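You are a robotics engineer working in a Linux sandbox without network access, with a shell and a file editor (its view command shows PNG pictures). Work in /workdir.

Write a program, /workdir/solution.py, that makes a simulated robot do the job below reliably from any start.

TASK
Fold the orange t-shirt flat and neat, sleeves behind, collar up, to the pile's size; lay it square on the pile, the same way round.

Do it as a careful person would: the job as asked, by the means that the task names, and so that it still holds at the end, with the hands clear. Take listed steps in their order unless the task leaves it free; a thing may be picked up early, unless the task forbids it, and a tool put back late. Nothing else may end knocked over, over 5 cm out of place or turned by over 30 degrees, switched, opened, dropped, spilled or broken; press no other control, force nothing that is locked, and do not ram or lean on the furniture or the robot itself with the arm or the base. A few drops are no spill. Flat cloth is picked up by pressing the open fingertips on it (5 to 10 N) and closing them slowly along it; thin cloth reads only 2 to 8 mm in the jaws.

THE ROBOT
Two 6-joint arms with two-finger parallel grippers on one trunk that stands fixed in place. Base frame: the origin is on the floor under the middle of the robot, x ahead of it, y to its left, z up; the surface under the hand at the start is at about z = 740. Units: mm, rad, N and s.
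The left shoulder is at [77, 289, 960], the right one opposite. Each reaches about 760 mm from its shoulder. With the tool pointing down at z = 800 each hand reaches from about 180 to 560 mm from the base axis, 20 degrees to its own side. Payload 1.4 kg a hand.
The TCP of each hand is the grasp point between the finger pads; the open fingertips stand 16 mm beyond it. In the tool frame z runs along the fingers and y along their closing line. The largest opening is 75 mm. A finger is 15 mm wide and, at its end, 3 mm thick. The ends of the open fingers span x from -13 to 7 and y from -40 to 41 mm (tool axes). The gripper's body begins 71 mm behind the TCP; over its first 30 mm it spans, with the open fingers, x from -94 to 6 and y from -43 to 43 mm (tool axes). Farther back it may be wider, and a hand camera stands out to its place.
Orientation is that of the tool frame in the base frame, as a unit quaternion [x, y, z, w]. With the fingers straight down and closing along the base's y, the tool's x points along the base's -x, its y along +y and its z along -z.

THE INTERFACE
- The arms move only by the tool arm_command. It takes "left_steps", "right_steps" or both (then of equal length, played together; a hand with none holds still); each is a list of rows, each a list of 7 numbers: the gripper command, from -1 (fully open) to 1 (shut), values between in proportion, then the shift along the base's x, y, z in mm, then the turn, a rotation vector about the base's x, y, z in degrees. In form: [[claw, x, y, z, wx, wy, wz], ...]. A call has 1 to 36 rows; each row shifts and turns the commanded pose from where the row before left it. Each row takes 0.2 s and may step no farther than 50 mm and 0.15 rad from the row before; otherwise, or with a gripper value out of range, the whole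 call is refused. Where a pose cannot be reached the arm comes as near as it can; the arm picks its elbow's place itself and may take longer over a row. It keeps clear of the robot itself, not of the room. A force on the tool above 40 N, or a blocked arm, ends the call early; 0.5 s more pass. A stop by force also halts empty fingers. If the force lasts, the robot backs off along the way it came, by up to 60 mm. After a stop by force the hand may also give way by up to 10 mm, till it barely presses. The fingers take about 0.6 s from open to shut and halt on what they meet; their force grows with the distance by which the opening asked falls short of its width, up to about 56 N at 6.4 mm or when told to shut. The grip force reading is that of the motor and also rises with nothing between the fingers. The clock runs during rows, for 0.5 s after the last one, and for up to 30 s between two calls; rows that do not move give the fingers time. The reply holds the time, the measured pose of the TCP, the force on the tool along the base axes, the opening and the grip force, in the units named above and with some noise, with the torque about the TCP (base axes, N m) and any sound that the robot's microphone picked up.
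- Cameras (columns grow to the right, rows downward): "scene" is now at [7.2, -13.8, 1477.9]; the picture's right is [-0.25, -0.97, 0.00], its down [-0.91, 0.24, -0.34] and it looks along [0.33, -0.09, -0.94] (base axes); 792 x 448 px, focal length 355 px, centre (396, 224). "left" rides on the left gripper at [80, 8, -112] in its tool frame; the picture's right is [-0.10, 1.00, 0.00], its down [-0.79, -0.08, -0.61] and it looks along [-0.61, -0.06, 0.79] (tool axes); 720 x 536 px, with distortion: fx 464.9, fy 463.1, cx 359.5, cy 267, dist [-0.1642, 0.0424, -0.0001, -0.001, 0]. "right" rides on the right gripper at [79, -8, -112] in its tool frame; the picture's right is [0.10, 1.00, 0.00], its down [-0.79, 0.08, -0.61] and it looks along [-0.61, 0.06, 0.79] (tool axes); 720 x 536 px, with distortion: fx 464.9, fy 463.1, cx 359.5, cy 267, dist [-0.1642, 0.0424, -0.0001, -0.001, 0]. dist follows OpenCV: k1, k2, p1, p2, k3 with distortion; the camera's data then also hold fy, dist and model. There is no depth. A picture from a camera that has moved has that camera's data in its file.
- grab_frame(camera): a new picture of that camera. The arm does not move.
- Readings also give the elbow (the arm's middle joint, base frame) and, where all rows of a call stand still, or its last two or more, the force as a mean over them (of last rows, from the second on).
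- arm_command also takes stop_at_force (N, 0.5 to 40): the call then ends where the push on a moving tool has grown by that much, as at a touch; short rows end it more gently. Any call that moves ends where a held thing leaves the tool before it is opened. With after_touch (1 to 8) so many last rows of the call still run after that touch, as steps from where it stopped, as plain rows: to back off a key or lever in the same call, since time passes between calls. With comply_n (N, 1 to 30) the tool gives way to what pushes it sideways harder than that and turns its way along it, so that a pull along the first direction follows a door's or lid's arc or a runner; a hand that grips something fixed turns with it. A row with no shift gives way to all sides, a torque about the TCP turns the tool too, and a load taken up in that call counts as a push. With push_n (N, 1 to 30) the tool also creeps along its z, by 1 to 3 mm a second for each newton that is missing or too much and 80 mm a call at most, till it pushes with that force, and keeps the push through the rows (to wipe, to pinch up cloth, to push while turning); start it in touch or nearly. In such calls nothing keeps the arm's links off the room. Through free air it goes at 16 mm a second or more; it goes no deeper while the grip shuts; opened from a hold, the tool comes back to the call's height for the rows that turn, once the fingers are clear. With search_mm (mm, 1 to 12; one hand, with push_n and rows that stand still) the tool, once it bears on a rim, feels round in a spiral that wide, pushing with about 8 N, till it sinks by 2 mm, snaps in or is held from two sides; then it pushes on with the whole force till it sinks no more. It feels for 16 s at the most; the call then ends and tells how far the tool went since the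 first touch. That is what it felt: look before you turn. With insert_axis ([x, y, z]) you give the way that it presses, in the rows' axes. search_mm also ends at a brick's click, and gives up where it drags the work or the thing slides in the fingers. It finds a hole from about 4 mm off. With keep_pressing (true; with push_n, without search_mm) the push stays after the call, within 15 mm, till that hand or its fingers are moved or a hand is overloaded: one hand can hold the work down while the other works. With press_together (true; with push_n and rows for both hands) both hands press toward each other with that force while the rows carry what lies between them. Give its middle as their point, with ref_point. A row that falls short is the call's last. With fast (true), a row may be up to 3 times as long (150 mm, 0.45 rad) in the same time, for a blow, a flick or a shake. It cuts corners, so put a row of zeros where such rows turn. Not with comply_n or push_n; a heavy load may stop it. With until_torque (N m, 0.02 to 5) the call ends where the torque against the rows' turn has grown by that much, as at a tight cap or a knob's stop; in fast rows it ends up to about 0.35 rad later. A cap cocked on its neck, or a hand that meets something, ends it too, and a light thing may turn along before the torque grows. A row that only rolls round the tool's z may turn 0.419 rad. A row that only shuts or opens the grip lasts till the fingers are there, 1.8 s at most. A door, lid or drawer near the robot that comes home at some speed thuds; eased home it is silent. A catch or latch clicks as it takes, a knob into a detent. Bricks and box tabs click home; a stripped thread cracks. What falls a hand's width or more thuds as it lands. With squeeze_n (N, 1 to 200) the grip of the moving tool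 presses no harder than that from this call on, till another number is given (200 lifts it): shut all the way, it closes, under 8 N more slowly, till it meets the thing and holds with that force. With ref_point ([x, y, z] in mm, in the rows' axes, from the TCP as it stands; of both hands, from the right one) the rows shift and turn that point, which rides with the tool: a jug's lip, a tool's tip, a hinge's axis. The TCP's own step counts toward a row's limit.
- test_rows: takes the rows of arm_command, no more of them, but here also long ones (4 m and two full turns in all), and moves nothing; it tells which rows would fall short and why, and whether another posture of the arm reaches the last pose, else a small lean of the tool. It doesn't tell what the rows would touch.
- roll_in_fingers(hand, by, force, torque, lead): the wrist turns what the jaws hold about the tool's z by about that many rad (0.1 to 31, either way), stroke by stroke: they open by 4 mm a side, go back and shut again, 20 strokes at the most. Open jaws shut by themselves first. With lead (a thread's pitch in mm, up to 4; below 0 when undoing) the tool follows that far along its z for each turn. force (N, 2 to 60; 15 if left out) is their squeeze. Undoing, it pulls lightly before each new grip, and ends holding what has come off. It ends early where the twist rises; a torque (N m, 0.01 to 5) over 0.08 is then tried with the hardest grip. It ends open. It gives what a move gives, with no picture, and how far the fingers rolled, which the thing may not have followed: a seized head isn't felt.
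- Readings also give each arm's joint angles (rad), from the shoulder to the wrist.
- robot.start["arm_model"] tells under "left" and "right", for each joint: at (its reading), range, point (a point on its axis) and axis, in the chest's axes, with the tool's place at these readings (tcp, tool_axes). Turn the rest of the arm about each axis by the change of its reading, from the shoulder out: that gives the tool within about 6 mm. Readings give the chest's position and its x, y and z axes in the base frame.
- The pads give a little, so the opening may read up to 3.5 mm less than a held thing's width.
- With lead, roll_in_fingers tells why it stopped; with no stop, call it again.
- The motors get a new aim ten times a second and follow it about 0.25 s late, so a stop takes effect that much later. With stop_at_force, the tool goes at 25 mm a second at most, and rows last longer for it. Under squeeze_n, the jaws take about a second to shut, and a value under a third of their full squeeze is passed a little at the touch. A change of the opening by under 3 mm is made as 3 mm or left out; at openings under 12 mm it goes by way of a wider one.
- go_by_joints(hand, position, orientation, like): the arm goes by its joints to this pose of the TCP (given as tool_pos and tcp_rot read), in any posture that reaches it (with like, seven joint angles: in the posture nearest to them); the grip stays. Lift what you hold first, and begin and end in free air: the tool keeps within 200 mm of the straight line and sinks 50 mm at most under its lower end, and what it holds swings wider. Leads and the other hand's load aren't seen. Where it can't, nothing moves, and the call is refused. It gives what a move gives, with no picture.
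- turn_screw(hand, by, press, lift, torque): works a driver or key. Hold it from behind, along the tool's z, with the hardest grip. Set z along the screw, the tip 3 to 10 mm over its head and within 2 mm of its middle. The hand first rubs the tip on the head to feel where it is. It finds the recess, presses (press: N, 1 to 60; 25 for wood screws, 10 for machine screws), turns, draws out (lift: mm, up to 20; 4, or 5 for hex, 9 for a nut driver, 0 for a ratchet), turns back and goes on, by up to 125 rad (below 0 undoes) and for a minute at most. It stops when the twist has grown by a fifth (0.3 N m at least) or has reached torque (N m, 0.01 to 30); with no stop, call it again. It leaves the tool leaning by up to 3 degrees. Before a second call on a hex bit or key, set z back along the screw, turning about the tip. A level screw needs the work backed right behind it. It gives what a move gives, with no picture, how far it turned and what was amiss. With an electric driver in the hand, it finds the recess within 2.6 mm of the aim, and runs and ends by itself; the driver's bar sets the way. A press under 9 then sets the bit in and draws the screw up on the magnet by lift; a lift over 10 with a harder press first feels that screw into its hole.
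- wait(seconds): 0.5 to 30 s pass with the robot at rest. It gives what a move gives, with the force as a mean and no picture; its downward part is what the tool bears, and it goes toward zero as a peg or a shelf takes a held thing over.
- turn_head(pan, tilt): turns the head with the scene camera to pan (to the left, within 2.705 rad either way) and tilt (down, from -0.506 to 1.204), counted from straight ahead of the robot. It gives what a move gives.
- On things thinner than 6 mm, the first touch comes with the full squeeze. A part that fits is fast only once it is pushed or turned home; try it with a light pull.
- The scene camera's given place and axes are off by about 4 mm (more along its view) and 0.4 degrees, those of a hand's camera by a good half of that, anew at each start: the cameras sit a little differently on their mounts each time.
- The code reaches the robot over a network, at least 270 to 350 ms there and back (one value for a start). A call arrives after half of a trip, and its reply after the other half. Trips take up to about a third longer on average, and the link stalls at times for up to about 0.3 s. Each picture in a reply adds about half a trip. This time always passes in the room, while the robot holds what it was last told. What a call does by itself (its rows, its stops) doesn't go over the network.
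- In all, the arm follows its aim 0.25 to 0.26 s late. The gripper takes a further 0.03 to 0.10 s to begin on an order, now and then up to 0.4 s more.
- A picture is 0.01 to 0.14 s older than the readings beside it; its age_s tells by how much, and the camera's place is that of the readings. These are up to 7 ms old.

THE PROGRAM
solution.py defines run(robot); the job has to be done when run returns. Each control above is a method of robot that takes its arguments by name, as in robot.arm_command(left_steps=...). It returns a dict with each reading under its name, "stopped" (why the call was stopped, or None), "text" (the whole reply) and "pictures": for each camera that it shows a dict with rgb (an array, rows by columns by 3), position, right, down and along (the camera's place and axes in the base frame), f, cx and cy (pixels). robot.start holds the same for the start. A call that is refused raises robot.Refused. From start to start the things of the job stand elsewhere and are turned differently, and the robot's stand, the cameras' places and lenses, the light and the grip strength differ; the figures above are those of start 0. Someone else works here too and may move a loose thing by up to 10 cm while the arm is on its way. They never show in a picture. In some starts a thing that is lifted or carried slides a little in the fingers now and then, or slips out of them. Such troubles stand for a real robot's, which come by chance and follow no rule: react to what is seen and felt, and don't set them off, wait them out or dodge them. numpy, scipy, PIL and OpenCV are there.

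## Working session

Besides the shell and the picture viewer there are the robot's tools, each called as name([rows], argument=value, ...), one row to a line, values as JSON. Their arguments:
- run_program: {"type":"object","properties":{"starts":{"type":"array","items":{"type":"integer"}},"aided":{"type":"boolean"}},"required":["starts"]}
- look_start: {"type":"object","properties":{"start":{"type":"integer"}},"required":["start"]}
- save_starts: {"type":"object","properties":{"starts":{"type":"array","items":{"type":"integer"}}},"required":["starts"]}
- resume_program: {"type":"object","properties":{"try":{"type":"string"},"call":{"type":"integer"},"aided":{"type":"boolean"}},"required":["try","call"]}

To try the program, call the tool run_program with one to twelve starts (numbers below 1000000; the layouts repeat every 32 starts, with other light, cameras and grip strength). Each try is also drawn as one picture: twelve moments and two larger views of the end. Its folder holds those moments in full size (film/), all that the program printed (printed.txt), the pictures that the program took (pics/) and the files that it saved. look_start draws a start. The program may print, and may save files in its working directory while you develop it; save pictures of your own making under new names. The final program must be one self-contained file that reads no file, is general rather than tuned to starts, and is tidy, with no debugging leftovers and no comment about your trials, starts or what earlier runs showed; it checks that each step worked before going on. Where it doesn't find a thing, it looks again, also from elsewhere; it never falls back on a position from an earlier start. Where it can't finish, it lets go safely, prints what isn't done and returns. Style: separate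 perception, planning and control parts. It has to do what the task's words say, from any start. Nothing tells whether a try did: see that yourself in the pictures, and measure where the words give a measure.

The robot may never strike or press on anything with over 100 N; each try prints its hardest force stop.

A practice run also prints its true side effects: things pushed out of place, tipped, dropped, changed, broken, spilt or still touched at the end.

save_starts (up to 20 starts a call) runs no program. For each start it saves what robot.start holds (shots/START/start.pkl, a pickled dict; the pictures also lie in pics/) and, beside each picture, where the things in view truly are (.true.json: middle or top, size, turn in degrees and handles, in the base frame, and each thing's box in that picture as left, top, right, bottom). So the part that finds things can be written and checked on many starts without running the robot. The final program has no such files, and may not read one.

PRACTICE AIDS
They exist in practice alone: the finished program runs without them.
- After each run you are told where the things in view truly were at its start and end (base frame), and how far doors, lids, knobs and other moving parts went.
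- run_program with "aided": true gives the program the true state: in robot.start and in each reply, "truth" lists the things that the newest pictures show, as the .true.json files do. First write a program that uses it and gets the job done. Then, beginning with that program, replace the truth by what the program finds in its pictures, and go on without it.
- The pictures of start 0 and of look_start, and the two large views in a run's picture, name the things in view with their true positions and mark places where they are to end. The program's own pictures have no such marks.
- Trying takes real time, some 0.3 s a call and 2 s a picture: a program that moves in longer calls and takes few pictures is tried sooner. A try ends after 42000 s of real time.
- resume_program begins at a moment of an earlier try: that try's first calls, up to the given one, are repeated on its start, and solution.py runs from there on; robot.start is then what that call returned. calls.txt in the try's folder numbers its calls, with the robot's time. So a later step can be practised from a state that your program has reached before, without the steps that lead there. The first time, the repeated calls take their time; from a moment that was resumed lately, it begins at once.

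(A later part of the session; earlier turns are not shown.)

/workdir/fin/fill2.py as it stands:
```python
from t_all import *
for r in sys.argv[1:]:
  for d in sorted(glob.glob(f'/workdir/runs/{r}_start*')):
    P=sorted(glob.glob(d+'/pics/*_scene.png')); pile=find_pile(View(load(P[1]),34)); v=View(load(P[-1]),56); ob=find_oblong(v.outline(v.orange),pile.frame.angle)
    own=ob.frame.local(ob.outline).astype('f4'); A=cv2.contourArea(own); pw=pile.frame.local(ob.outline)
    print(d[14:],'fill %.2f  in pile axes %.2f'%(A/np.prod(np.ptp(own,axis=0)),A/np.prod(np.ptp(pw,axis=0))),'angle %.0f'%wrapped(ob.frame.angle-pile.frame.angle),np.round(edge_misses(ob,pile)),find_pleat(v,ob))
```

```bash
cd /workdir/dev; python sh4.py "[('035',k,-1,795) for k in [195,135,136,137,138,139,140,141,142,145,152,227]]" /tmp/s2.png; cd /workdir/fin; python fill2.py 035; ls /workdir/dev /workdir/fin
```

```text
035_start135 fill 0.90  in pile axes 0.90 angle 0 [ -7. -10.   1.  -7.] None
035_start136 fill 0.84  in pile axes 0.83 angle -2 [ 1.  5.  5. -9.] None
035_start137 fill 0.80  in pile axes 0.80 angle -1 [2. 4. 1. 7.] None
035_start138 fill 0.87  in pile axes 0.86 angle -2 [-1. -0.  1. -5.] None
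035_start139 fill 0.87  in pile axes 0.85 angle -2 [ -4.   5.  12. -10.] None
035_start140 fill 0.69  in pile axes 0.67 angle 6 [25. 24.  9.  5.] None
035_start141 fill 0.86  in pile axes 0.86 angle 3 [  4. -16.   5.  14.] None
035_start142 fill 0.86  in pile axes 0.85 angle -4 [21.  5. -1. -4.] None
035_start145 fill 0.85  in pile axes 0.85 angle -3 [  7.  -3.   3. -11.] None
035_start152 fill 0.68  in pile axes 0.68 angle -10 [17. 14. 14.  9.] (np.float64(151.3323658880425), np.float64(-26.0))
035_start195 fill 0.81  in pile axes 0.81 angle -2 [ -8. -18.  14.  11.] None
035_start227 fill 0.86  in pile axes 0.82 angle 5 [ -6. -15.   0.   3.] None
/workdir/dev:
an1.py
an2.py
an3.py
an4.py
an5.py
an6.py
an7.py
an8.py
core.py
devhead.py
devlib.py
devlib2.py
dry.py
e1.py
e10.py
e11.py
e12.py
e13.py
e14.py
e15.py
e16.py
e2.py
e3.py
e4.py
e5.py
e6.py
e7.py
e8.py
e9.py
fake.py
fake2.py
kin.py
lib0.py
lib1.py
log.txt
p0_head.py
p1_see.py
p1_see_e13.py
p2_arm.py
p2_arm_e12.py
p2_arm_e13.py
p2_arm_e15.py
p3_job.py
p3_job_e12.py
p3_job_e13.py
p3_job_e15.py
rep.sh
sh2.py
sh3.py
sh4.py
sh5.py
sh6.py
sheet.py
sol_e7.py
t_held.py
t_pile.py
t_see.py
t_wr.py
tail.py
tilt.py
vis.py

/workdir/fin:
a_head.py
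b2.py
b3.py
b4.py
b5.py
b_see.py
build.sh
c_plan.py
cal.py
cal2.py
cal3.py
cal4.py
cal5.py
cal6.py
d_ctl.py
e_job.py
ed.py
ends.py
fake3.py
fake4.py
fill.py
fill2.py
g1.py
g2.py
hang.py
last.py
ln.py
ln2.py
ln3.py
log.txt
mkres.py
piles.py
press.py
r1.py
r2.py
r3.py
r4.py
r5.py
r6.py
r7.py
rv.py
seq.py
st2.py
stages.py
strips.py
sumr.sh
t_all.py
t_ch.py
t_fold.py
t_neg.py
t_wr2.py
t_wr3.py
tab.py
tries.py
truec.py
turned.py
wr.py
x1.py
xdev.py
xdev2.py
xg.py
xl.py
xr.py
xw.py
```

```bash
cd /workdir; sed -n 1,420p solution.py
```

```text
"""Fold a T-shirt, sides and sleeves behind and then in half, and lay it on the pile.

The shirt is slid round till its collar points to the left. Each side is pinched along its fold line, lifted till
it hangs, and laid back on itself, so that it ends underneath. The strip that this leaves is pinched at its middle,
hangs doubled from the hand, is drawn over the pile with the collar on top, and is stroked smooth there.

Units are mm, N and degrees. A Frame on a garment has u from its lower edge toward the collar, v to the left of that.
"""
import contextlib
import math
from collections import namedtuple

import cv2
import numpy as np
from scipy.optimize import minimize
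from scipy.spatial import cKDTree
from scipy.spatial.transform import Rotation

TABLE_Z = 740.0
PILE_HEIGHT = 42.0
HANDS = ("left", "right")
FULL_OPENING = 75.0
HALF_WAY = 0.48                        # where the shirt is folded in half, as a part of its length from the hem
TIP = np.array([-3.0, 0.0, 16.0])      # middle of the fingertips, in tool axes
UP = np.array([0.0, 0.0, 1.0])


class Setback(Exception):
    """A step went wrong; it may be tried again after a new look."""


class Unfinished(Exception):
    """The job cannot be carried on; the message says what is not done."""


# ---------------------------------------------------------------- geometry

def turn(axis, degrees):
    axis = np.asarray(axis, float)
    return cv2.Rodrigues(axis * math.radians(degrees) / np.linalg.norm(axis))[0]


def rotvec(matrix):
    return Rotation.from_matrix(matrix).as_rotvec()


def pointing_down(yaw):
    """Fingers straight down, closing along the v of a frame that is turned by yaw."""
    return turn(UP, yaw) @ np.diag([-1.0, 1.0, -1.0])


def yaw_of(tool):
    return math.degrees(math.atan2(-tool[0, 1], tool[1, 1]))


def wrapped(degrees):
    return (degrees + 180.0) % 360.0 - 180.0


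def at_height(point, height):
    return np.array([point[0], point[1], TABLE_Z + height])


class Frame:
    """A level frame; calling it gives the base-frame point at (u, v, height over the table)."""

    def __init__(self, origin, angle):
        self.origin = at_height(origin, 0.0)
        self.angle = wrapped(angle)
        self.u, self.v, _ = turn(UP, angle).T

    def __call__(self, u, v, height=0.0):
        return self.origin + u * self.u + v * self.v + height * UP

    def moved(self, u, v, angle=0.0):
        return Frame(self(u, v), self.angle + angle)

    def local(self, points):
        return (np.asarray(points)[..., :2] - self.origin[:2]) @ np.array([self.u[:2], self.v[:2]]).T

    def placed(self, points):
        return points @ np.array([self.u[:2], self.v[:2]]) + self.origin[:2]

    def toward(self, other, part, pivot):
        """The frame on its way to the other one, its point (pivot, 0) going in a straight line."""
        middle = (1 - part) * self(pivot, 0) + part * other(pivot, 0)
        return Frame(middle, self.angle + part * wrapped(other.angle - self.angle)).moved(-pivot, 0)


# ---------------------------------------------------------------- perception

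VIEW_X, VIEW_Y, VIEW_STEP = (140.0, 900.0), (-720.0, 640.0), 2.0
CLEAR_ROWS = 180        # rows of a hand camera's picture that the fingers never cover

Shirt = namedtuple("Shirt", "frame length width outline")       # the outline is in the frame's own axes
HalfFolded = namedtuple("HalfFolded", "frame outline fold")     # fold: the folded edge as a line, v over u
Oblong = namedtuple("Oblong", "frame length width outline")
Strip = namedtuple("Strip", "frame length width outline middle chest centre lead")
Draped = namedtuple("Draped", "reach collar fold")      # u of the collar; v of the middle at the collar, at the fold


def square(size):
    return np.ones((size, size), np.uint8)


def opened(mask, size):
    return cv2.morphologyEx(mask.astype(np.uint8), cv2.MORPH_OPEN, square(size))


def colours(image):
    """Masks of the orange shirt, the blue shirt on the pile and the green table."""
    r, g, b = cv2.split(image)
    return ((r > 1.15 * g) & (r > 1.4 * b) & (r > 50),
            (b > 1.2 * g) & (b > 1.6 * r) & (b > 60),
            (g > 1.08 * r) & (g > 1.04 * b) & (g > 35))


def contour(mask, least_pixels):
    """Row and column of the pixels round the largest patch of the mask, or None."""
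    contours = cv2.findContours(opened(mask, 3), cv2.RETR_EXTERNAL, cv2.CHAIN_APPROX_NONE)[0]
    largest = max(contours, key=cv2.contourArea, default=None)
    if largest is None or cv2.contourArea(largest) < least_pixels:
        return None
    return largest[:, 0, ::-1]


class View:
    """A scene picture resampled on a level plane (rows along x, columns along y), split by colour."""

    def __init__(self, picture, height):
        x = np.arange(*VIEW_X, VIEW_STEP, dtype=np.float32)[:, None]
        y = np.arange(*VIEW_Y, VIEW_STEP, dtype=np.float32)[None, :]
        eye = np.asarray(picture["position"], float)

        def along(name):
            axis = picture[name]
            return (x - eye[0]) * axis[0] + (y - eye[1]) * axis[1] + (TABLE_Z + height - eye[2]) * axis[2]

        depth = along("along")
        column = (picture["cx"] + picture["f"] * along("right") / depth).astype(np.float32)
        row = (picture["cy"] + picture["f"] * along("down") / depth).astype(np.float32)
        image = cv2.remap(np.ascontiguousarray(picture["rgb"]), column, row, cv2.INTER_LINEAR)
        self.eye, self.height = eye, height
        self.image = cv2.blur(image.astype(np.float32), (2, 2))
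        self.orange, self.blue, self.table = colours(self.image)

    @staticmethod
    def points(pixels):
        return (pixels - 0.5) * VIEW_STEP + [VIEW_X[0], VIEW_Y[0]]

    def outline(self, mask):
        pixels = contour(mask, 3000)
        return None if pixels is None else self.points(pixels)

    def free_outline(self):
        """The part of the shirt's outline that borders on the table, not on something in front of it."""
        pixels = contour(self.orange, 1500)
        if pixels is None:
            return None
        other = cv2.dilate(opened(~self.orange & ~self.table, 5), square(9))
        free = pixels[other[pixels[:, 0], pixels[:, 1]] == 0]
        return self.points(free) if len(free) > 40 else None

    def patch(self, frame, u, v, raised=0.0):
        """The picture on a grid of the frame, raised over the view's plane: rows at the given u, columns at v."""
        points = frame.placed(np.stack(np.meshgrid(u, v, indexing="ij"), axis=-1))
        points += (points - self.eye[:2]) * raised / (self.eye[2] - TABLE_Z - self.height - raised)
        pixels = ((points - [VIEW_X[0], VIEW_Y[0]]) / VIEW_STEP + 0.5).astype(np.float32)
        return cv2.remap(self.image, pixels[..., 1], pixels[..., 0], cv2.INTER_LINEAR)

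    def near_edge(self):
        """The x at which the table top comes into sight in front of the robot."""
        ahead = slice(int((-150 - VIEW_Y[0]) / VIEW_STEP), int((300 - VIEW_Y[0]) / VIEW_STEP))
        covered = (self.table | self.orange)[:, ahead].mean(axis=1) > 0.9
        return VIEW_X[0] + VIEW_STEP * np.argmax(covered)

    def pure(self, mask):
        """The pixels of the mask that have its usual hue and are not dark, unlike an arm in the cloth's glow."""
        if not mask.any():
            return mask
        light = self.image.sum(axis=2) + 1
        hue = self.image / light[..., None]
        usual = np.abs(hue - np.median(hue[mask], axis=0)).sum(axis=2) < 0.09
        return mask & usual & (light > 0.6 * np.median(light[mask]))

    def shift_since(self, earlier, colour):
        """The area that the thing of that colour has bared or newly covered since the earlier view."""
        covered = self.pure(getattr(self, colour)) & earlier.pure(earlier.table)
        bared = earlier.pure(getattr(earlier, colour)) & self.pure(self.table)
        return opened(covered | bared, 5).sum() * VIEW_STEP ** 2


def fit_line(points):
    """Slope and offset of the second coordinate over the first, leaving out stray points."""
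    kept = points
    for _ in range(3):
        line = np.polyfit(kept[:, 0], kept[:, 1], 1)
        miss = np.abs(np.polyval(line, points[:, 0]) - points[:, 1])
        kept = points[miss <= max(2.0, 2.0 * np.median(miss))]
    return line


def mirror_axes(outline):
    """Frames along the likeliest mirror axes of an outline, the best first."""
    tree, middle = cKDTree(outline), (outline.max(axis=0) + outline.min(axis=0)) / 2

    def frame_at(axis):
        return Frame(middle, axis[0]).moved(0, axis[1])

    def asymmetry(axis, cap=40):
        frame = frame_at(axis)
        return np.minimum(tree.query(frame.placed(frame.local(outline[::8]) * [1, -1]))[0], cap).mean()

    guesses = [min(((angle, shift) for angle in range(first, first + 45, 5) for shift in (-30, -10, 10, 30)),
                   key=asymmetry) for first in range(-25, 155, 45)]
    for axis in sorted(guesses, key=asymmetry):
        for cap in (30, 8):
            options = {"initial_simplex": np.array(axis) + [[0, 0], [cap / 8, 0], [0, cap / 2]], "xatol": 0.1}
            axis = minimize(asymmetry, axis, (cap,), "Nelder-Mead", options=options).x
        if asymmetry(axis, 8) < 7.0:
            yield frame_at(axis)


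def through_collar(frame, outline, width, sides):
    """The frame set from the hem's middle (as the unfolded sides show it) through the middle of the collar."""
    own = frame.local(outline)
    u, v = own.T
    edges = [side * v[(u > 25) & (u < 110) & (np.abs(side * v - width / 2) < 25)] for side in sides]
    shifts = [side * (np.median(edge) - width / 2) for side, edge in zip(sides, edges) if len(edge) > 15]
    hem = np.array([65.0, np.mean(shifts) if shifts else 0.0])
    points = [own[(np.abs(side * v - 60) < 25) & (u > 0.8 * u.max())] for side in (1, -1)]
    if min(map(len, points)) < 10:
        return frame
    neck = np.mean([point[point[:, 0] > point[:, 0].max() - 5].mean(axis=0) for point in points], axis=0)
    slope = (neck[1] - hem[1]) / (neck[0] - hem[0])
    return frame.moved(0, hem[1] - slope * hem[0], math.degrees(math.atan(slope)))


def find_shirt(view, known):
    """The spread-out shirt: a mirror-like outline with sleeves wider than its body, sized as a known one. Or None."""
    outline = view.free_outline()
    for frame in () if outline is None else mirror_axes(outline):
        u, v = frame.local(outline).T
        if u[np.argmax(np.abs(v))] < (u.min() + u.max()) / 2:
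            frame, u, v = frame.moved(0, 0, 180), -u, -v
        length = u.max() - u.min()
        body = np.abs(v[(u > u.min() + 0.1 * length) & (u < u.min() + 0.5 * length)])
        if len(body) < 40:
            continue
        width = 2 * np.median(body)
        if np.abs(v).max() < 0.65 * width or length < 1.1 * width:
            continue
        if known and max(abs(length / known.length - 1), abs(width / known.width - 1)) > 0.075:
            continue
        hem = u[(u < u.min() + 25) & (np.abs(v) < 0.4 * width)]
        frame = through_collar(frame.moved(np.median(hem) if len(hem) > 20 else u.min(), 0), outline, width, (1, -1))
        own = frame.local(outline)
        return Shirt(frame, own[:, 0].max(), width, own)
    return None


def find_wrinkle(view, shirt):
    """The side (1 or -1) on which a wrinkle's shadow runs across the spread-out shirt; None if it is smooth."""
    u, v = np.arange(0.15, 0.8, 0.0045) * shirt.length, np.arange(0.2, 0.36, 0.006) * shirt.width
    shadows = {}
    for side in (1, -1):
        shade = np.log(view.patch(shirt.frame, u, side * v).sum(axis=2) + 1)
        slope = np.gradient(cv2.GaussianBlur(shade, (0, 0), 1.0), axis=0)
        shadows[side] = cv2.GaussianBlur(np.abs(cv2.blur(slope, (7, 1))), (0, 0), 1.5).mean(axis=1).max()
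    side = max(shadows, key=shadows.get)
    return side if shadows[side] > 0.014 else None


def follow(shape, frame, outline):
    """The frame shifted and turned till the shape (in its axes) lies on the outline, and the share that does."""
    tree = cKDTree(outline)
    shape = shape[::4]
    for reach in (80, 50, 30, 30, 20, 20, 12, 12, 8, 8, 8):
        distance, index = tree.query(frame.placed(shape))
        near = distance < reach
        if near.sum() < 10:
            return frame, 0.0
        own, seen = shape[near], outline[index[near]]
        a, b = own - own.mean(axis=0), seen - seen.mean(axis=0)
        angle = math.degrees(math.atan2(np.sum(a[:, 0] * b[:, 1] - a[:, 1] * b[:, 0]), np.sum(a * b)))
        frame = Frame(seen.mean(axis=0), angle).moved(*-own.mean(axis=0))
    return frame, np.mean(tree.query(frame.placed(shape))[0] < 10)


def find_half_folded(view, shirt):
    """The shirt with the side at its +v folded under, known by its other side. None if it does not lie so."""
    outline = view.free_outline()
    if outline is None:
        return None
    shape = shirt.outline[shirt.outline[:, 1] < 50]
    centred = shirt.frame.moved(*shirt.frame.local(outline).mean(axis=0) - shape.mean(axis=0) - [0, 55])
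    frame, share = max((follow(shape, guess, outline) for guess in (shirt.frame, centred)), key=lambda fit: fit[1])
    if share < 0.55:
        return None
    frame = through_collar(frame, outline, shirt.width, (-1,))
    own = frame.local(outline)
    edge = own[(own[:, 0] > 30) & (own[:, 0] < 0.9 * shirt.length) & (own[:, 1] > 35)]
    if len(edge) < 40 or np.percentile(edge[:, 1], 80) > 0.42 * shirt.width:
        return None
    return HalfFolded(frame, outline, fit_line(edge))


def find_oblong(outline, angle):
    """A folded garment that lies lengthwise roughly along angle; the frame is in the middle of its lower edge."""
    if outline is None:
        return None
    middle, _, tilt = cv2.minAreaRect(outline.astype(np.float32))
    frame = Frame(middle, (tilt - angle + 45) % 90 - 45 + angle)
    own = frame.local(outline)
    half = own.max(axis=0)
    sides = [own[(np.abs(own[:, 0] + 0.08 * half[0]) < 0.72 * half[0]) & (side * own[:, 1] > 0)] for side in (1, -1)]
    if min(map(len, sides)) < 20:
        return None
    left, right = (fit_line(side) for side in sides)
    frame = frame.moved(0, (left[1] + right[1]) / 2, math.degrees(math.atan((left[0] + right[0]) / 2)))
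    u, v = frame.local(outline).T
    width = left[1] - right[1]
    lower = u[(u < 0) & (np.abs(v) < 0.4 * width)]
    if len(lower) < 10:
        return None
    start = np.percentile(lower, 35)
    return Oblong(frame.moved(start, 0), u.max() - start, width, outline)


def collar_contrast(view, oblong):
    """How strongly a collar's band shows against the plain cloth in the upper end of a folded garment."""
    image = view.patch(oblong.frame, np.arange(0.62, 0.9, 0.01) * oblong.length, np.arange(-20.0, 21.0, 2.0))
    shade = np.log(image.sum(axis=2).mean(axis=1) + 1)
    return np.max(np.minimum(shade[:-10], shade[10:]) - shade[5:-5])


def find_pile(view):
    """The top shirt of the pile, its frame pointing to its collar. None if it is not seen whole."""
    outline = view.outline(view.blue)
    oblongs = [oblong for oblong in (find_oblong(outline, angle) for angle in (0, 90, 180, 270))
               if oblong is not None and 1.12 < oblong.length / oblong.width < 1.45]
    return max(oblongs, key=lambda oblong: collar_contrast(view, oblong), default=None)


def sides_at(oblong, part):
    """The v of the left and the right side of a folded garment at that part of its length, or None."""
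    own = oblong.frame.local(oblong.outline) - [part * oblong.length, 0]
    own = own[np.abs(own[:, 0]) < min(50, 0.55 * (1 - part) * oblong.length)]
    middle = (own[:, 1].max() + own[:, 1].min()) / 2
    sides = [own[side * (own[:, 1] - middle) > 40] for side in (1, -1)]
    return np.array([fit_line(side)[1] for side in sides]) if min(map(len, sides)) > 15 else None


def find_print(view, frame, u, v, raised=0.0):
    """The v of the middle and the u of the top of the white print on that grid of the frame, or None."""
    image = view.patch(frame, u, v, raised)
    white = (image[..., 2] > 0.7 * image[..., 0]) & (image[..., 0] > 0.8 * np.percentile(image[..., 0], 70))
    rows, columns = np.nonzero(white & ~colours(image)[2])
    return (np.percentile(v[columns], [3, 97]).mean(), np.percentile(u[rows], 98)) if len(rows) > 100 else None


def find_strip(view, shirt):
    """The shirt with both sides folded under, or None.

    It tells the v of its sides half way and at the chest, the v of the print, which marks the shirt's centre line,
    and by how much the collar leads the print.
    """
    oblong = find_oblong(view.outline(view.orange), shirt.frame.angle)
    if oblong is None or abs(oblong.length / shirt.length - 1) > 0.12 or oblong.width > 0.6 * shirt.width:
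        return None
    middle, chest = sides_at(oblong, HALF_WAY), sides_at(oblong, 0.84)
    u, v = np.arange(0.48, 0.79, 0.004) * oblong.length, np.arange(6 - oblong.width / 2, oblong.width / 2 - 6, 2.0)
    centre, top = find_print(view, oblong.frame, u, v, raised=9.0) or (0.0, oblong.length)
    return None if middle is None or chest is None else Strip(*oblong, middle, chest, centre, oblong.length - top)


def last_edge(cloth, clear):
    """For each row, the index of its last cloth pixel; NaN where something in front hides what lies beyond it."""
    last = cloth.shape[1] - 1 - np.argmax(cloth[:, ::-1], axis=1)
    beyond = np.minimum(last + 4, cloth.shape[1] - 1)
    return np.where(cloth.any(axis=1) & clear[np.arange(len(last)), beyond], last, np.nan)


def find_draped(view, centre, grip, strip):
    """Where the shirt lies on the pile while the hand, at u = grip, still holds its fold. None if it is not seen.

    A collar that droops over the pile's far edge is partly out of sight; the print then tells how far it reaches.
    """
    u, v = np.arange(-150.0, 230.0, 2.0), np.arange(-170.0, 171.0, 2.0)
    image = view.patch(centre, u, v)
    orange, blue, table = colours(image)
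    cloth = opened(orange, 3) > 0
    left = v[0] + 2 * last_edge(cloth, blue | table | (image.min(axis=2) > 110))
    right = v[-1] - 2 * last_edge(cloth[:, ::-1], (blue | table)[:, ::-1])
    ends = u[0] + 2 * last_edge(cloth.T, (blue | table).T)
    if np.isfinite(ends).sum() < 15:
        return None
    reach = np.nanpercentile(ends, 85)

    def middle(start, end, width):
        band = (u > start) & (u < end)
        both = band & (left - right > 0.75 * width)
        if both.sum() >= 6:
            return np.median(left[both] + right[both]) / 2
        return np.nanmedian(left[band]) - width / 2 if np.isfinite(left[band]).sum() >= 4 else None

    collar = middle(reach - 95, reach - 35, np.ptp(strip.chest))
    fold = middle(grip + 5, grip + 60, np.ptp(strip.middle))
    if collar is None or fold is None:
        return None
    seen = find_print(view, centre, np.arange(-50.0, 75.0, 2.0), collar + np.arange(-44.0, 45.0, 2.0), raised=15.0)
    return Draped(max(reach, seen[1] + strip.lead - 12) if seen else reach, collar, fold)


def find_pleat(view, package):
    """The (u, v) of the sharpest lengthwise shadow in the plain cloth of the folded shirt; None if it is smooth."""
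    u, v = np.arange(0.2 * package.length, 0.74 * package.length, 2.0), np.arange(-58.0, 59.0, 2.0)
    image = view.patch(package.frame, u, v, raised=8.0)
    r, g, b = cv2.split(image + 1)
    plain = cv2.erode(opened(colours(image)[0] & (b / r < np.median(b / r) + 0.1), 7), square(3))
```

```bash
cd /workdir; sed -n 420,820p solution.py
```

```text
    plain = cv2.erode(opened(colours(image)[0] & (b / r < np.median(b / r) + 0.1), 7), square(3))
    slope = np.gradient(cv2.GaussianBlur(np.log(r + g), (0, 0), 1.0), axis=1) * plain
    shadow = cv2.GaussianBlur(np.abs(cv2.blur(slope, (1, 7))), (0, 0), 3.0)
    row, column = np.unravel_index(shadow.argmax(), shadow.shape)
    return (u[row], v[column]) if shadow.max() > 0.025 else None


def edge_misses(package, pile):
    """How far the lower, right, upper and left edge of the folded shirt lie beyond those of the pile.

    Seen at a slant, its thick sides widen the shirt's outline by about 5 mm all round.
    """
    own, under = (pile.frame.local(oblong.outline) for oblong in (package, pile))
    return np.concatenate([under.min(axis=0) - own.min(axis=0), own.max(axis=0) - under.max(axis=0)]) - 5


def fullness(oblong):
    """The share of the rectangle round a folded garment that it fills."""
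    own = oblong.frame.local(oblong.outline).astype(np.float32)
    return cv2.contourArea(own) / np.prod(np.ptp(own, axis=0))


def close_outline(picture, height):
    """The cloth's edge that a hand camera sees ahead of its fingers, as points on a level plane."""
    r, g, b = cv2.split(cv2.blur(picture["rgb"][:CLEAR_ROWS].astype(np.float32), (3, 3)))
    pixels = contour((r > 1.15 * g) & (r > 1.4 * b) & (r > 30), 2000)
    if pixels is None:
        return None
    printed = cv2.dilate(((r > 0.95 * g) & (b > 0.7 * r) & (r > 215)).astype(np.uint8), square(11))
    inside = (pixels > 2).all(axis=1) & (pixels < np.array(r.shape) - 3).all(axis=1)
    pixels = pixels[inside & (printed[pixels[:, 0], pixels[:, 1]] == 0)]
    if len(pixels) < 120:
        return None
    pixels = pixels[::len(pixels) // 60, ::-1].astype(float)
    lens = np.array([[picture["f"], 0, picture["cx"]], [0, picture.get("fy", picture["f"]), picture["cy"]], [0, 0, 1]])
    flat = cv2.undistortPoints(pixels[:, None], lens, np.asarray(picture.get("dist", np.zeros(5)), float))[:, 0]
    rays = flat @ np.array([picture["right"], picture["down"]]) + picture["along"]
    eye = np.asarray(picture["position"], float)
    return (eye + rays * (TABLE_Z + height - eye[2]) / rays[:, 2:])[:, :2]


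def hand_bias(picture, height, tip, outline, expected):
    """What to add to a place in the scene view for this hand to meet it, from an edge that both cameras see."""
    points = close_outline(picture, height)
    if points is None:
        return None
    weights = 1 / (1 + np.sum((points - picture["position"][:2]) ** 2, axis=1) / 50 ** 2)
    weights /= weights.sum()
    tree = cKDTree(outline)

    def misses(guess):
        return tree.query((points - tip[:2]) @ turn(UP, guess[2])[:2, :2].T + tip[:2] - guess[:2])[0]

    def cost(guess, cap):
        doubt = np.sum((guess[:2] - expected) ** 2) / 25 ** 2 + (guess[2] / 8) ** 2
        return weights @ np.minimum(misses(guess), cap) ** 2 + doubt

    steps = range(-30, 31, 5)
    best = min((np.append(expected + [x, y], 0.0) for x in steps for y in steps), key=lambda guess: cost(guess, 10))
    simplex = best + np.vstack([np.zeros(3), 3 * np.eye(3)])
    best = minimize(cost, best, (5,), "Nelder-Mead", options={"initial_simplex": simplex, "xatol": 0.2}).x
    return best[:2] if weights @ (misses(best) < 4) > 0.7 else None


# ---------------------------------------------------------------- planning

SIDE_GRIPS = {"left": 0.905, "right": 0.06}     # along the shirt, as parts of its length
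SIDE_TILTS = {"left": 0.0, "right": 2.0}        # against the sag of the wrist, so that both fingertips bear
SIDE_OPENING = 45.0
HALF_OPENING = 72.0
FLAP_OVERLAP = 8.0
FIRST_DRAW = (-10.0, 3.0)       # v of the hand over the pile's far and near end: the hanging collar drifts to the left
LONGEST_PULL = 45.0             # by which the collar is pulled home on the pile
LAST_SWEEP = 30.0               # by which the opening fingers smooth out their tuck there

# How far inward and how high each hand goes to fold the first side under.
FIRST_WAYS = {"left": ((4, 22), (92, 120), (205, 155), (102, 81), (14, 20), (-22, 10)),
              "right": ((4, 22), (85, 108), (190, 140), (95, 73), (14, 20), (-22, 10))}

# A pose of the fingertips, the opening there and the length of the rows that lead to it. None means as before.
Key = namedtuple("Key", "tip tool opening step", defaults=(None, None, 45.0))

# Where the strip is pinched, how far that is to the left of its middle, and by how much it is first gathered there.
Pick = namedtuple("Pick", "u v offset gather")


class Arm:
    """Closed-form reach test of one arm, with its dimensions taken from the arm model."""

    def __init__(self, model, chest):
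        point = np.array(model["point"]) + chest
        axis = np.array(model["axis"])
        tool = np.array(model["tool_axes"]).T
        self.base = point[0, :2]
        self.shoulder = np.array([np.linalg.norm(point[1, :2] - self.base), point[1, 2]])
        self.upper = np.linalg.norm(point[3] - point[1])
        self.fore = np.linalg.norm(point[4] - point[3])
        wrist = point[6] + axis[6] * np.dot(point[5] - point[6], axis[6])
        self.link = np.linalg.norm(wrist - point[4])
        self.wrist = tool.T @ (wrist - np.array(model["tcp"]) - chest)
        bend = math.acos(np.dot(point[3] - point[1], point[4] - point[3]) / self.upper / self.fore)
        self.elbow_offset = model["at"][3] - bend
        self.pitch_limit = model["range"][4][1] - 0.08
        self.roll_limit = model["range"][6][1] - 0.06

    def heading(self, point):
        return math.degrees(math.atan2(point[1] - self.base[1], point[0] - self.base[0]))

    def reaches(self, tip, tool):
        wrist = tip + tool @ (self.wrist - TIP)
        out = wrist[:2] - self.base
        radius = np.linalg.norm(out)
        pitch = math.atan2(tool[:2, 2] @ out / radius, tool[2, 2]) % (2 * math.pi)
        r = radius - self.link * math.sin(pitch) - self.shoulder[0]
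        z = wrist[2] - self.link * math.cos(pitch) - self.shoulder[1]
        cos_bend = (r * r + z * z - self.upper ** 2 - self.fore ** 2) / (2 * self.upper * self.fore)
        if not -0.96 < cos_bend < 0.88:
            return False
        bend = math.acos(cos_bend)
        shoulder = math.atan2(r, z) - math.atan2(self.fore * math.sin(bend), self.upper + self.fore * cos_bend)
        return abs(pitch - shoulder - bend - self.elbow_offset) < self.pitch_limit

    def can_roll(self, tip, tool):
        """Whether the last joint can turn the fingers that way."""
        out = (tip + tool @ (self.wrist - TIP))[:2] - self.base
        unrolled = np.cross([-out[1], out[0], 0.0], tool[:, 2])
        return unrolled @ tool[:, 0] > math.cos(self.roll_limit) * np.linalg.norm(unrolled)

    def leaned(self, tip, tool, axis=None):
        """The tool orientation nearest to the given one, leaning outward, that reaches the tip; or None."""
        side = np.array([tip[1] - self.base[1], self.base[0] - tip[0], 0.0])
        axis = side if axis is None or axis @ side == 0 else axis * np.sign(axis @ side)
        candidates = (turn(axis, lean) @ tool for lean in range(70))
        return next((candidate for candidate in candidates if self.reaches(tip, candidate)), None)

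    def level_tool(self, tip, yaw):
        """Fingers down, leaning no more than the reach needs, if possible with both fingertips at one height."""
        tool = pointing_down(yaw)
        leaned = self.leaned(tip + 15 * UP, tool, tool[:, 1])
        if leaned is None or leaned[2, 2] > -math.cos(math.radians(42)):
            leaned = self.leaned(tip + 15 * UP, tool)
        return tool if leaned is None else leaned

    def sink(self, tip, force):
        """How far the aim must lie under a surface for this soft arm to press on it with that force."""
        radius = np.linalg.norm(tip[:2] - self.base)
        return float(np.clip(force / 0.7 * (radius / 290.0) ** 1.4, 7.0, 32.0))


def work_place(table_edge, pile):
    """Where the shirt's hem is to lie for folding: collar to the left, on the table, clear of the pile."""
    left_most = max(pile.frame(u, pile.width / 2)[1] for u in (0, pile.length))
    return Frame((max(402.0, table_edge + 160), max(-185.0, left_most + 62)), 94)


def lies_at(shirt, goal):
    return abs(wrapped(shirt.frame.angle - 90)) < 13 and np.linalg.norm(shirt.frame.origin - goal.origin) < 85


def plan_turn(arms, shirt, goal):
    """Keys that press on two points of the shirt and slide it, flat and taut, to the frame goal."""
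    start = shirt.frame
    points, yaws = {}, {}
    for hand, v, x, span, twist in (("left", 0.435, 605, (0.6, 0.7), 45), ("right", -0.315, 262, (0.125, 0.29), 100)):
        u = (x - start(0, v * shirt.width)[0]) / max(start.u[0], 0.5)
        points[hand] = np.array([np.clip(u, span[0] * shirt.length, span[1] * shirt.length), v * shirt.width])
        yaws[hand] = arms[hand].heading(start(*points[hand])) - twist
    middle = np.mean(list(points.values()), axis=0)
    keys = {hand: [] for hand in HANDS}
    for part in np.linspace(0, 1, 7):
        frame = start.toward(goal, part, shirt.length / 2)
        for hand, point in points.items():
            tip = frame(*(point + 6 * part * (point - middle) / np.linalg.norm(point - middle)))
            tool = pointing_down(yaws[hand] + wrapped(frame.angle - start.angle))
            keys[hand].append(Key(tip - arms[hand].sink(tip, 6.0) * UP, tool, 0.0, 32.0 if part else 11.0))
    return keys


def plan_stretch(arms, shirt, side):
    """Keys that press on both ends of one side of the shirt and draw it taut."""
    keys = {}
    for hand, part, pull, twist in (("left", 0.84, 32.0, 180), ("right", 0.1, -16.0, 0)):
        tips = [shirt.frame(part * shirt.length + way, side * 0.32 * shirt.width) for way in (0, pull)]
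        tool = arms[hand].level_tool(tips[-1], shirt.frame.angle - twist)
        keys[hand] = [Key(tip - arms[hand].sink(tip, 6.0) * UP, tool, 0.0, 11.0) for tip in tips]
    return keys


def strip_widths(shirt, pile):
    """Width between the side folds at each hand.

    It is the pile's at the shoulders. Half way down, the two flaps just overlap, so that one pinch takes them both.
    """
    chest, middle = np.ptp(pile.frame.local(pile.outline)[:, 1]) - 4, shirt.width / 2 - FLAP_OVERLAP
    slope = (chest - middle) / (0.85 - HALF_WAY)
    return {hand: middle + slope * (SIDE_GRIPS[hand] - HALF_WAY) for hand in HANDS}


def plan_first_side(shirt, pile):
    """The fold line's distance from the centre line at each hand, and the hands' ways.

    At the shoulder the line lies a little farther out, to keep the sleeve clear of the second fold.
    """
    widths = strip_widths(shirt, pile)
    return {"left": widths["left"] / 2 + 2, "right": widths["right"] / 2 - 2}, FIRST_WAYS


def plan_second_side(shirt, pile, first_fold):
    """The same for the second side. It makes up for the first, and goes no farther than the cloth between allows.

    The shoulder flares out a little when it is let go, so it is pinched that much farther in.
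    """
    lines, ways = {}, {}
    widths = strip_widths(shirt, pile)
    for hand, flare, gain, back in (("left", 3, 0.5, 0), ("right", 0, 1.15, 12)):
        half, folded = widths[hand] / 2, np.polyval(first_fold, SIDE_GRIPS[hand] * shirt.length)
        lines[hand] = half - flare + float(np.clip(gain * (half - folded), -8, 8))
        span = lines[hand] + folded - SIDE_OPENING / 2
        ways[hand] = ((2, 22), (0.65 * span, 0.78 * span), (span + back + 14, span + 16), (span + back - 2, span + 2),
                      (back + 12, 20), (back - 6, 10))
    return lines, ways


def side_spot(arm, hand, frame, u, v):
    """The pose in which a hand pinches the shirt's side at (u, v)."""
    tip = frame(u, v)
    tool = arm.level_tool(tip, frame.angle - (180 if hand == "left" else 0))
    return Key(tip, tool @ turn([1, 0, 0], SIDE_TILTS[hand]), SIDE_OPENING)


def plan_side_fold(grips, tools, inward, ways):
    """Keys that lift the pinched line over the shirt till the flap hangs free, and lay it back on the flap.

    The hands keep the line between them taut.
    """
    apart = math.dist(grips["left"][:2], grips["right"][:2]) + 9
    along = np.cross(inward, UP)
    along *= np.sign(along @ (grips["left"] - grips["right"]))
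    keys = {hand: [] for hand in HANDS}
    for i, points in enumerate(zip(*(ways[hand] for hand in HANDS))):
        left, right = (at_height(grips[hand], height) + over * inward for hand, (over, height) in zip(HANDS, points))
        gap = (left - right) @ along
        more = math.sqrt(apart ** 2 - math.dist(left, right) ** 2 + gap ** 2) - gap
        for hand, tip in zip(HANDS, (left + more / 2 * along, right - more / 2 * along)):
            keys[hand].append(Key(tip, None if i else tools[hand], None, 40.0 if i < 3 else 30.0))
    return keys


def plan_pick(shirt, strip, first_fold):
    """Where to pinch the strip: the collar's half a little longer, as near to the middle as still takes both flaps.

    Where the flaps meet follows from the first fold's line and from the print. If they hardly overlap, the strip is
    gathered a little.
    """
    width, middle = np.ptp(strip.middle), strip.middle.mean()
    seam = (2 * (np.polyval(first_fold, HALF_WAY * shirt.length) - width / 2 + 1) + middle - strip.centre) / 3
    overlap = shirt.width - 2 * width
    gather = min(18 - overlap, 24) if overlap < 11 else 0.0
    spare = max((overlap + gather) / 2 - 8, 0)
    offset = float(np.clip(seam - np.clip(seam, -spare, spare), -9, 9))
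    return Pick(strip.length / 2 - 11, middle + offset, offset, gather)


class Laying:
    """Keys that draw the doubled shirt, hanging from the hand, over the pile from its far end.

    far and near are how much to the left of the pile's middle the hand passes over its two ends. The hand keeps
    the lean that it picked the shirt up with, and lies square to the pile, as far as its wrist allows.
    """

    def __init__(self, arm, centre, tool, hanging):
        self.centre, self.hanging = centre, hanging
        self.grip = 27 - hanging / 2        # the u at which the draw ends, short of the pile's near edge
        upright = pointing_down(centre.angle - 90)
        lean = rotvec(turn(UP, centre.angle - 90 - yaw_of(tool)) @ tool @ upright.T)
        tools = [cv2.Rodrigues(part * lean)[0] @ upright for part in np.linspace(1, 0, 11)]
        tools += [turn(UP, more) @ upright for more in range(90)]
        last = centre(self.grip - LONGEST_PULL - LAST_SWEEP, 12)
        self.tool = next((own for own in tools if arm.can_roll(last, own)), tools[-1])

    def key(self, u, v, height, step):
        """Close to the trunk the hand leans away from it."""
        tip = self.centre(u, v, PILE_HEIGHT + height)
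        return Key(tip, turn(self.centre.v, np.interp(tip[0], [193, 215], [22, 0])) @ self.tool, None, step)

    def above(self, far):
        return self.key(1.07 * self.hanging, far, self.hanging + 55, 35.0)

    def aside(self):
        """Out of the camera's view of the pile, the shirt hanging clear of it."""
        return Key(at_height((230, -490), PILE_HEIGHT + self.hanging + 55), self.tool, None, 35.0)

    def draw(self, far, near):
        return [self.key(1.02 * self.hanging, far, self.hanging - 5, 25.0),
                self.key(0.26 * self.hanging, (far + near) / 2, 0.51 * self.hanging, 28.0),
                self.key(self.grip, near, 35, 25.0)]

    def lift(self, near):
        return [self.key(0.26 * self.hanging, near, 0.61 * self.hanging, 35.0),
                self.key(0.66 * self.hanging, near, self.hanging + 25, 35.0)]

    def set_down(self, overhang, near):
        """Pulls the collar, which overhangs the pile's far edge, home and lowers the fold."""
        return self.key(self.grip - float(np.clip(overhang, 12, LONGEST_PULL)), near, 20, 15.0)


def plan_smoothing(arm, frame, length, pleat=None):
    """Spots from which the fingers spread across the folded shirt: along its middle, or astride a pleat."""
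    if pleat is None:
        points, opening = [(part * length, 0.0) for part in (0.72, 0.45, 0.16)], 42.0
    else:
        u, v = np.clip(pleat, [0.16 * length + 20, -20], [0.72 * length - 20, 20])
        points, opening = [(u + 20, v), (u - 20, v)], 34.0
    tips = [frame(u, v, PILE_HEIGHT + 16) for u, v in points]
    return [Key(tip, arm.level_tool(tip, frame.angle), opening) for tip in tips]


# ---------------------------------------------------------------- control

HEAD_POSES = ((-0.1, 1.1), (-0.45, 1.0), (0.25, 1.0))
PINCH_TILTS = (0.0, 4.0, -4.0, 8.0, -8.0, 0.0)


class Eyes:
    """Turns the head and takes the pictures."""

    def __init__(self, robot):
        self.robot = robot
        self.head = None
        self.face(HEAD_POSES[0])

    def face(self, pose):
        if pose != self.head:
            self.robot.turn_head(pan=pose[0], tilt=pose[1])
            self.head = pose

    def picture(self, camera):
        return self.robot.grab_frame(camera=camera)["pictures"][camera]

    def search(self, finder, height):
        """What the finder makes of the scene, if need be with the head turned elsewhere, and the last view."""
        for pose in HEAD_POSES:
            self.face(pose)
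            view = View(self.picture("scene"), height)
            found = finder(view)
            if found is not None:
                break
        return found, view

    def find(self, name, finder, height):
        found, view = self.search(finder, height)
        if found is None:
            raise Setback(name + " is not seen")
        return found, view

    def has_moved(self, earlier, colour):
        return View(self.picture("scene"), earlier.height).shift_since(earlier, colour) > 2500


class Hands:
    """Moves the fingertips of one or both hands through key poses."""

    def __init__(self, robot):
        self.robot = robot
        self.reading = robot.start
        chest = np.array(self.reading["chest position"])
        self.arms = {hand: Arm(self.reading["arm_model"][hand], chest) for hand in HANDS}
        self.aim = {hand: Key(*self.pose(hand), min(self.width(hand), FULL_OPENING)) for hand in HANDS}
        self.unsure = set()     # hands whose aim was taken from a reading under load

    def pose(self, hand):
        tool = Rotation.from_quat(self.reading[hand + "_tcp_rot"]).as_matrix()
        return np.array(self.reading[hand + "_tool_pos"], float) + tool @ TIP, tool

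    def width(self, hand):
        return float(self.reading[hand + "_width"])

    def holds(self, hand):
        return self.aim[hand].opening == 0 and self.width(hand) >= 1.3

    def adopt(self, hand):
        self.aim[hand] = Key(*self.pose(hand), self.aim[hand].opening)

    def reachable(self, hand, key):
        tool = self.arms[hand].leaned(key.tip, key.tool)
        return key if tool is None else key._replace(tool=tool)

    def between(self, starts, goals):
        """Evenly spaced poses from starts to goals."""
        turns = {hand: rotvec(goal.tool @ starts[hand].tool.T) for hand, goal in goals.items()}
        count = max(max(math.ceil(np.linalg.norm(goal.tip - starts[hand].tip) / goal.step - 1e-6),
                        math.ceil(np.linalg.norm(turns[hand]) / 0.135), 1) for hand, goal in goals.items())
        return [{hand: self.reachable(hand, Key(
            (1 - part) * starts[hand].tip + part * goal.tip,
            cv2.Rodrigues(part * turns[hand])[0] @ starts[hand].tool,
            (1 - part) * starts[hand].opening + part * goal.opening)) for hand, goal in goals.items()}
            for part in np.arange(1, count + 1) / count]

    @staticmethod
    def rows(starts, goals):
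        """One row for each hand, or as many equal ones as the limits of a row ask for."""
```

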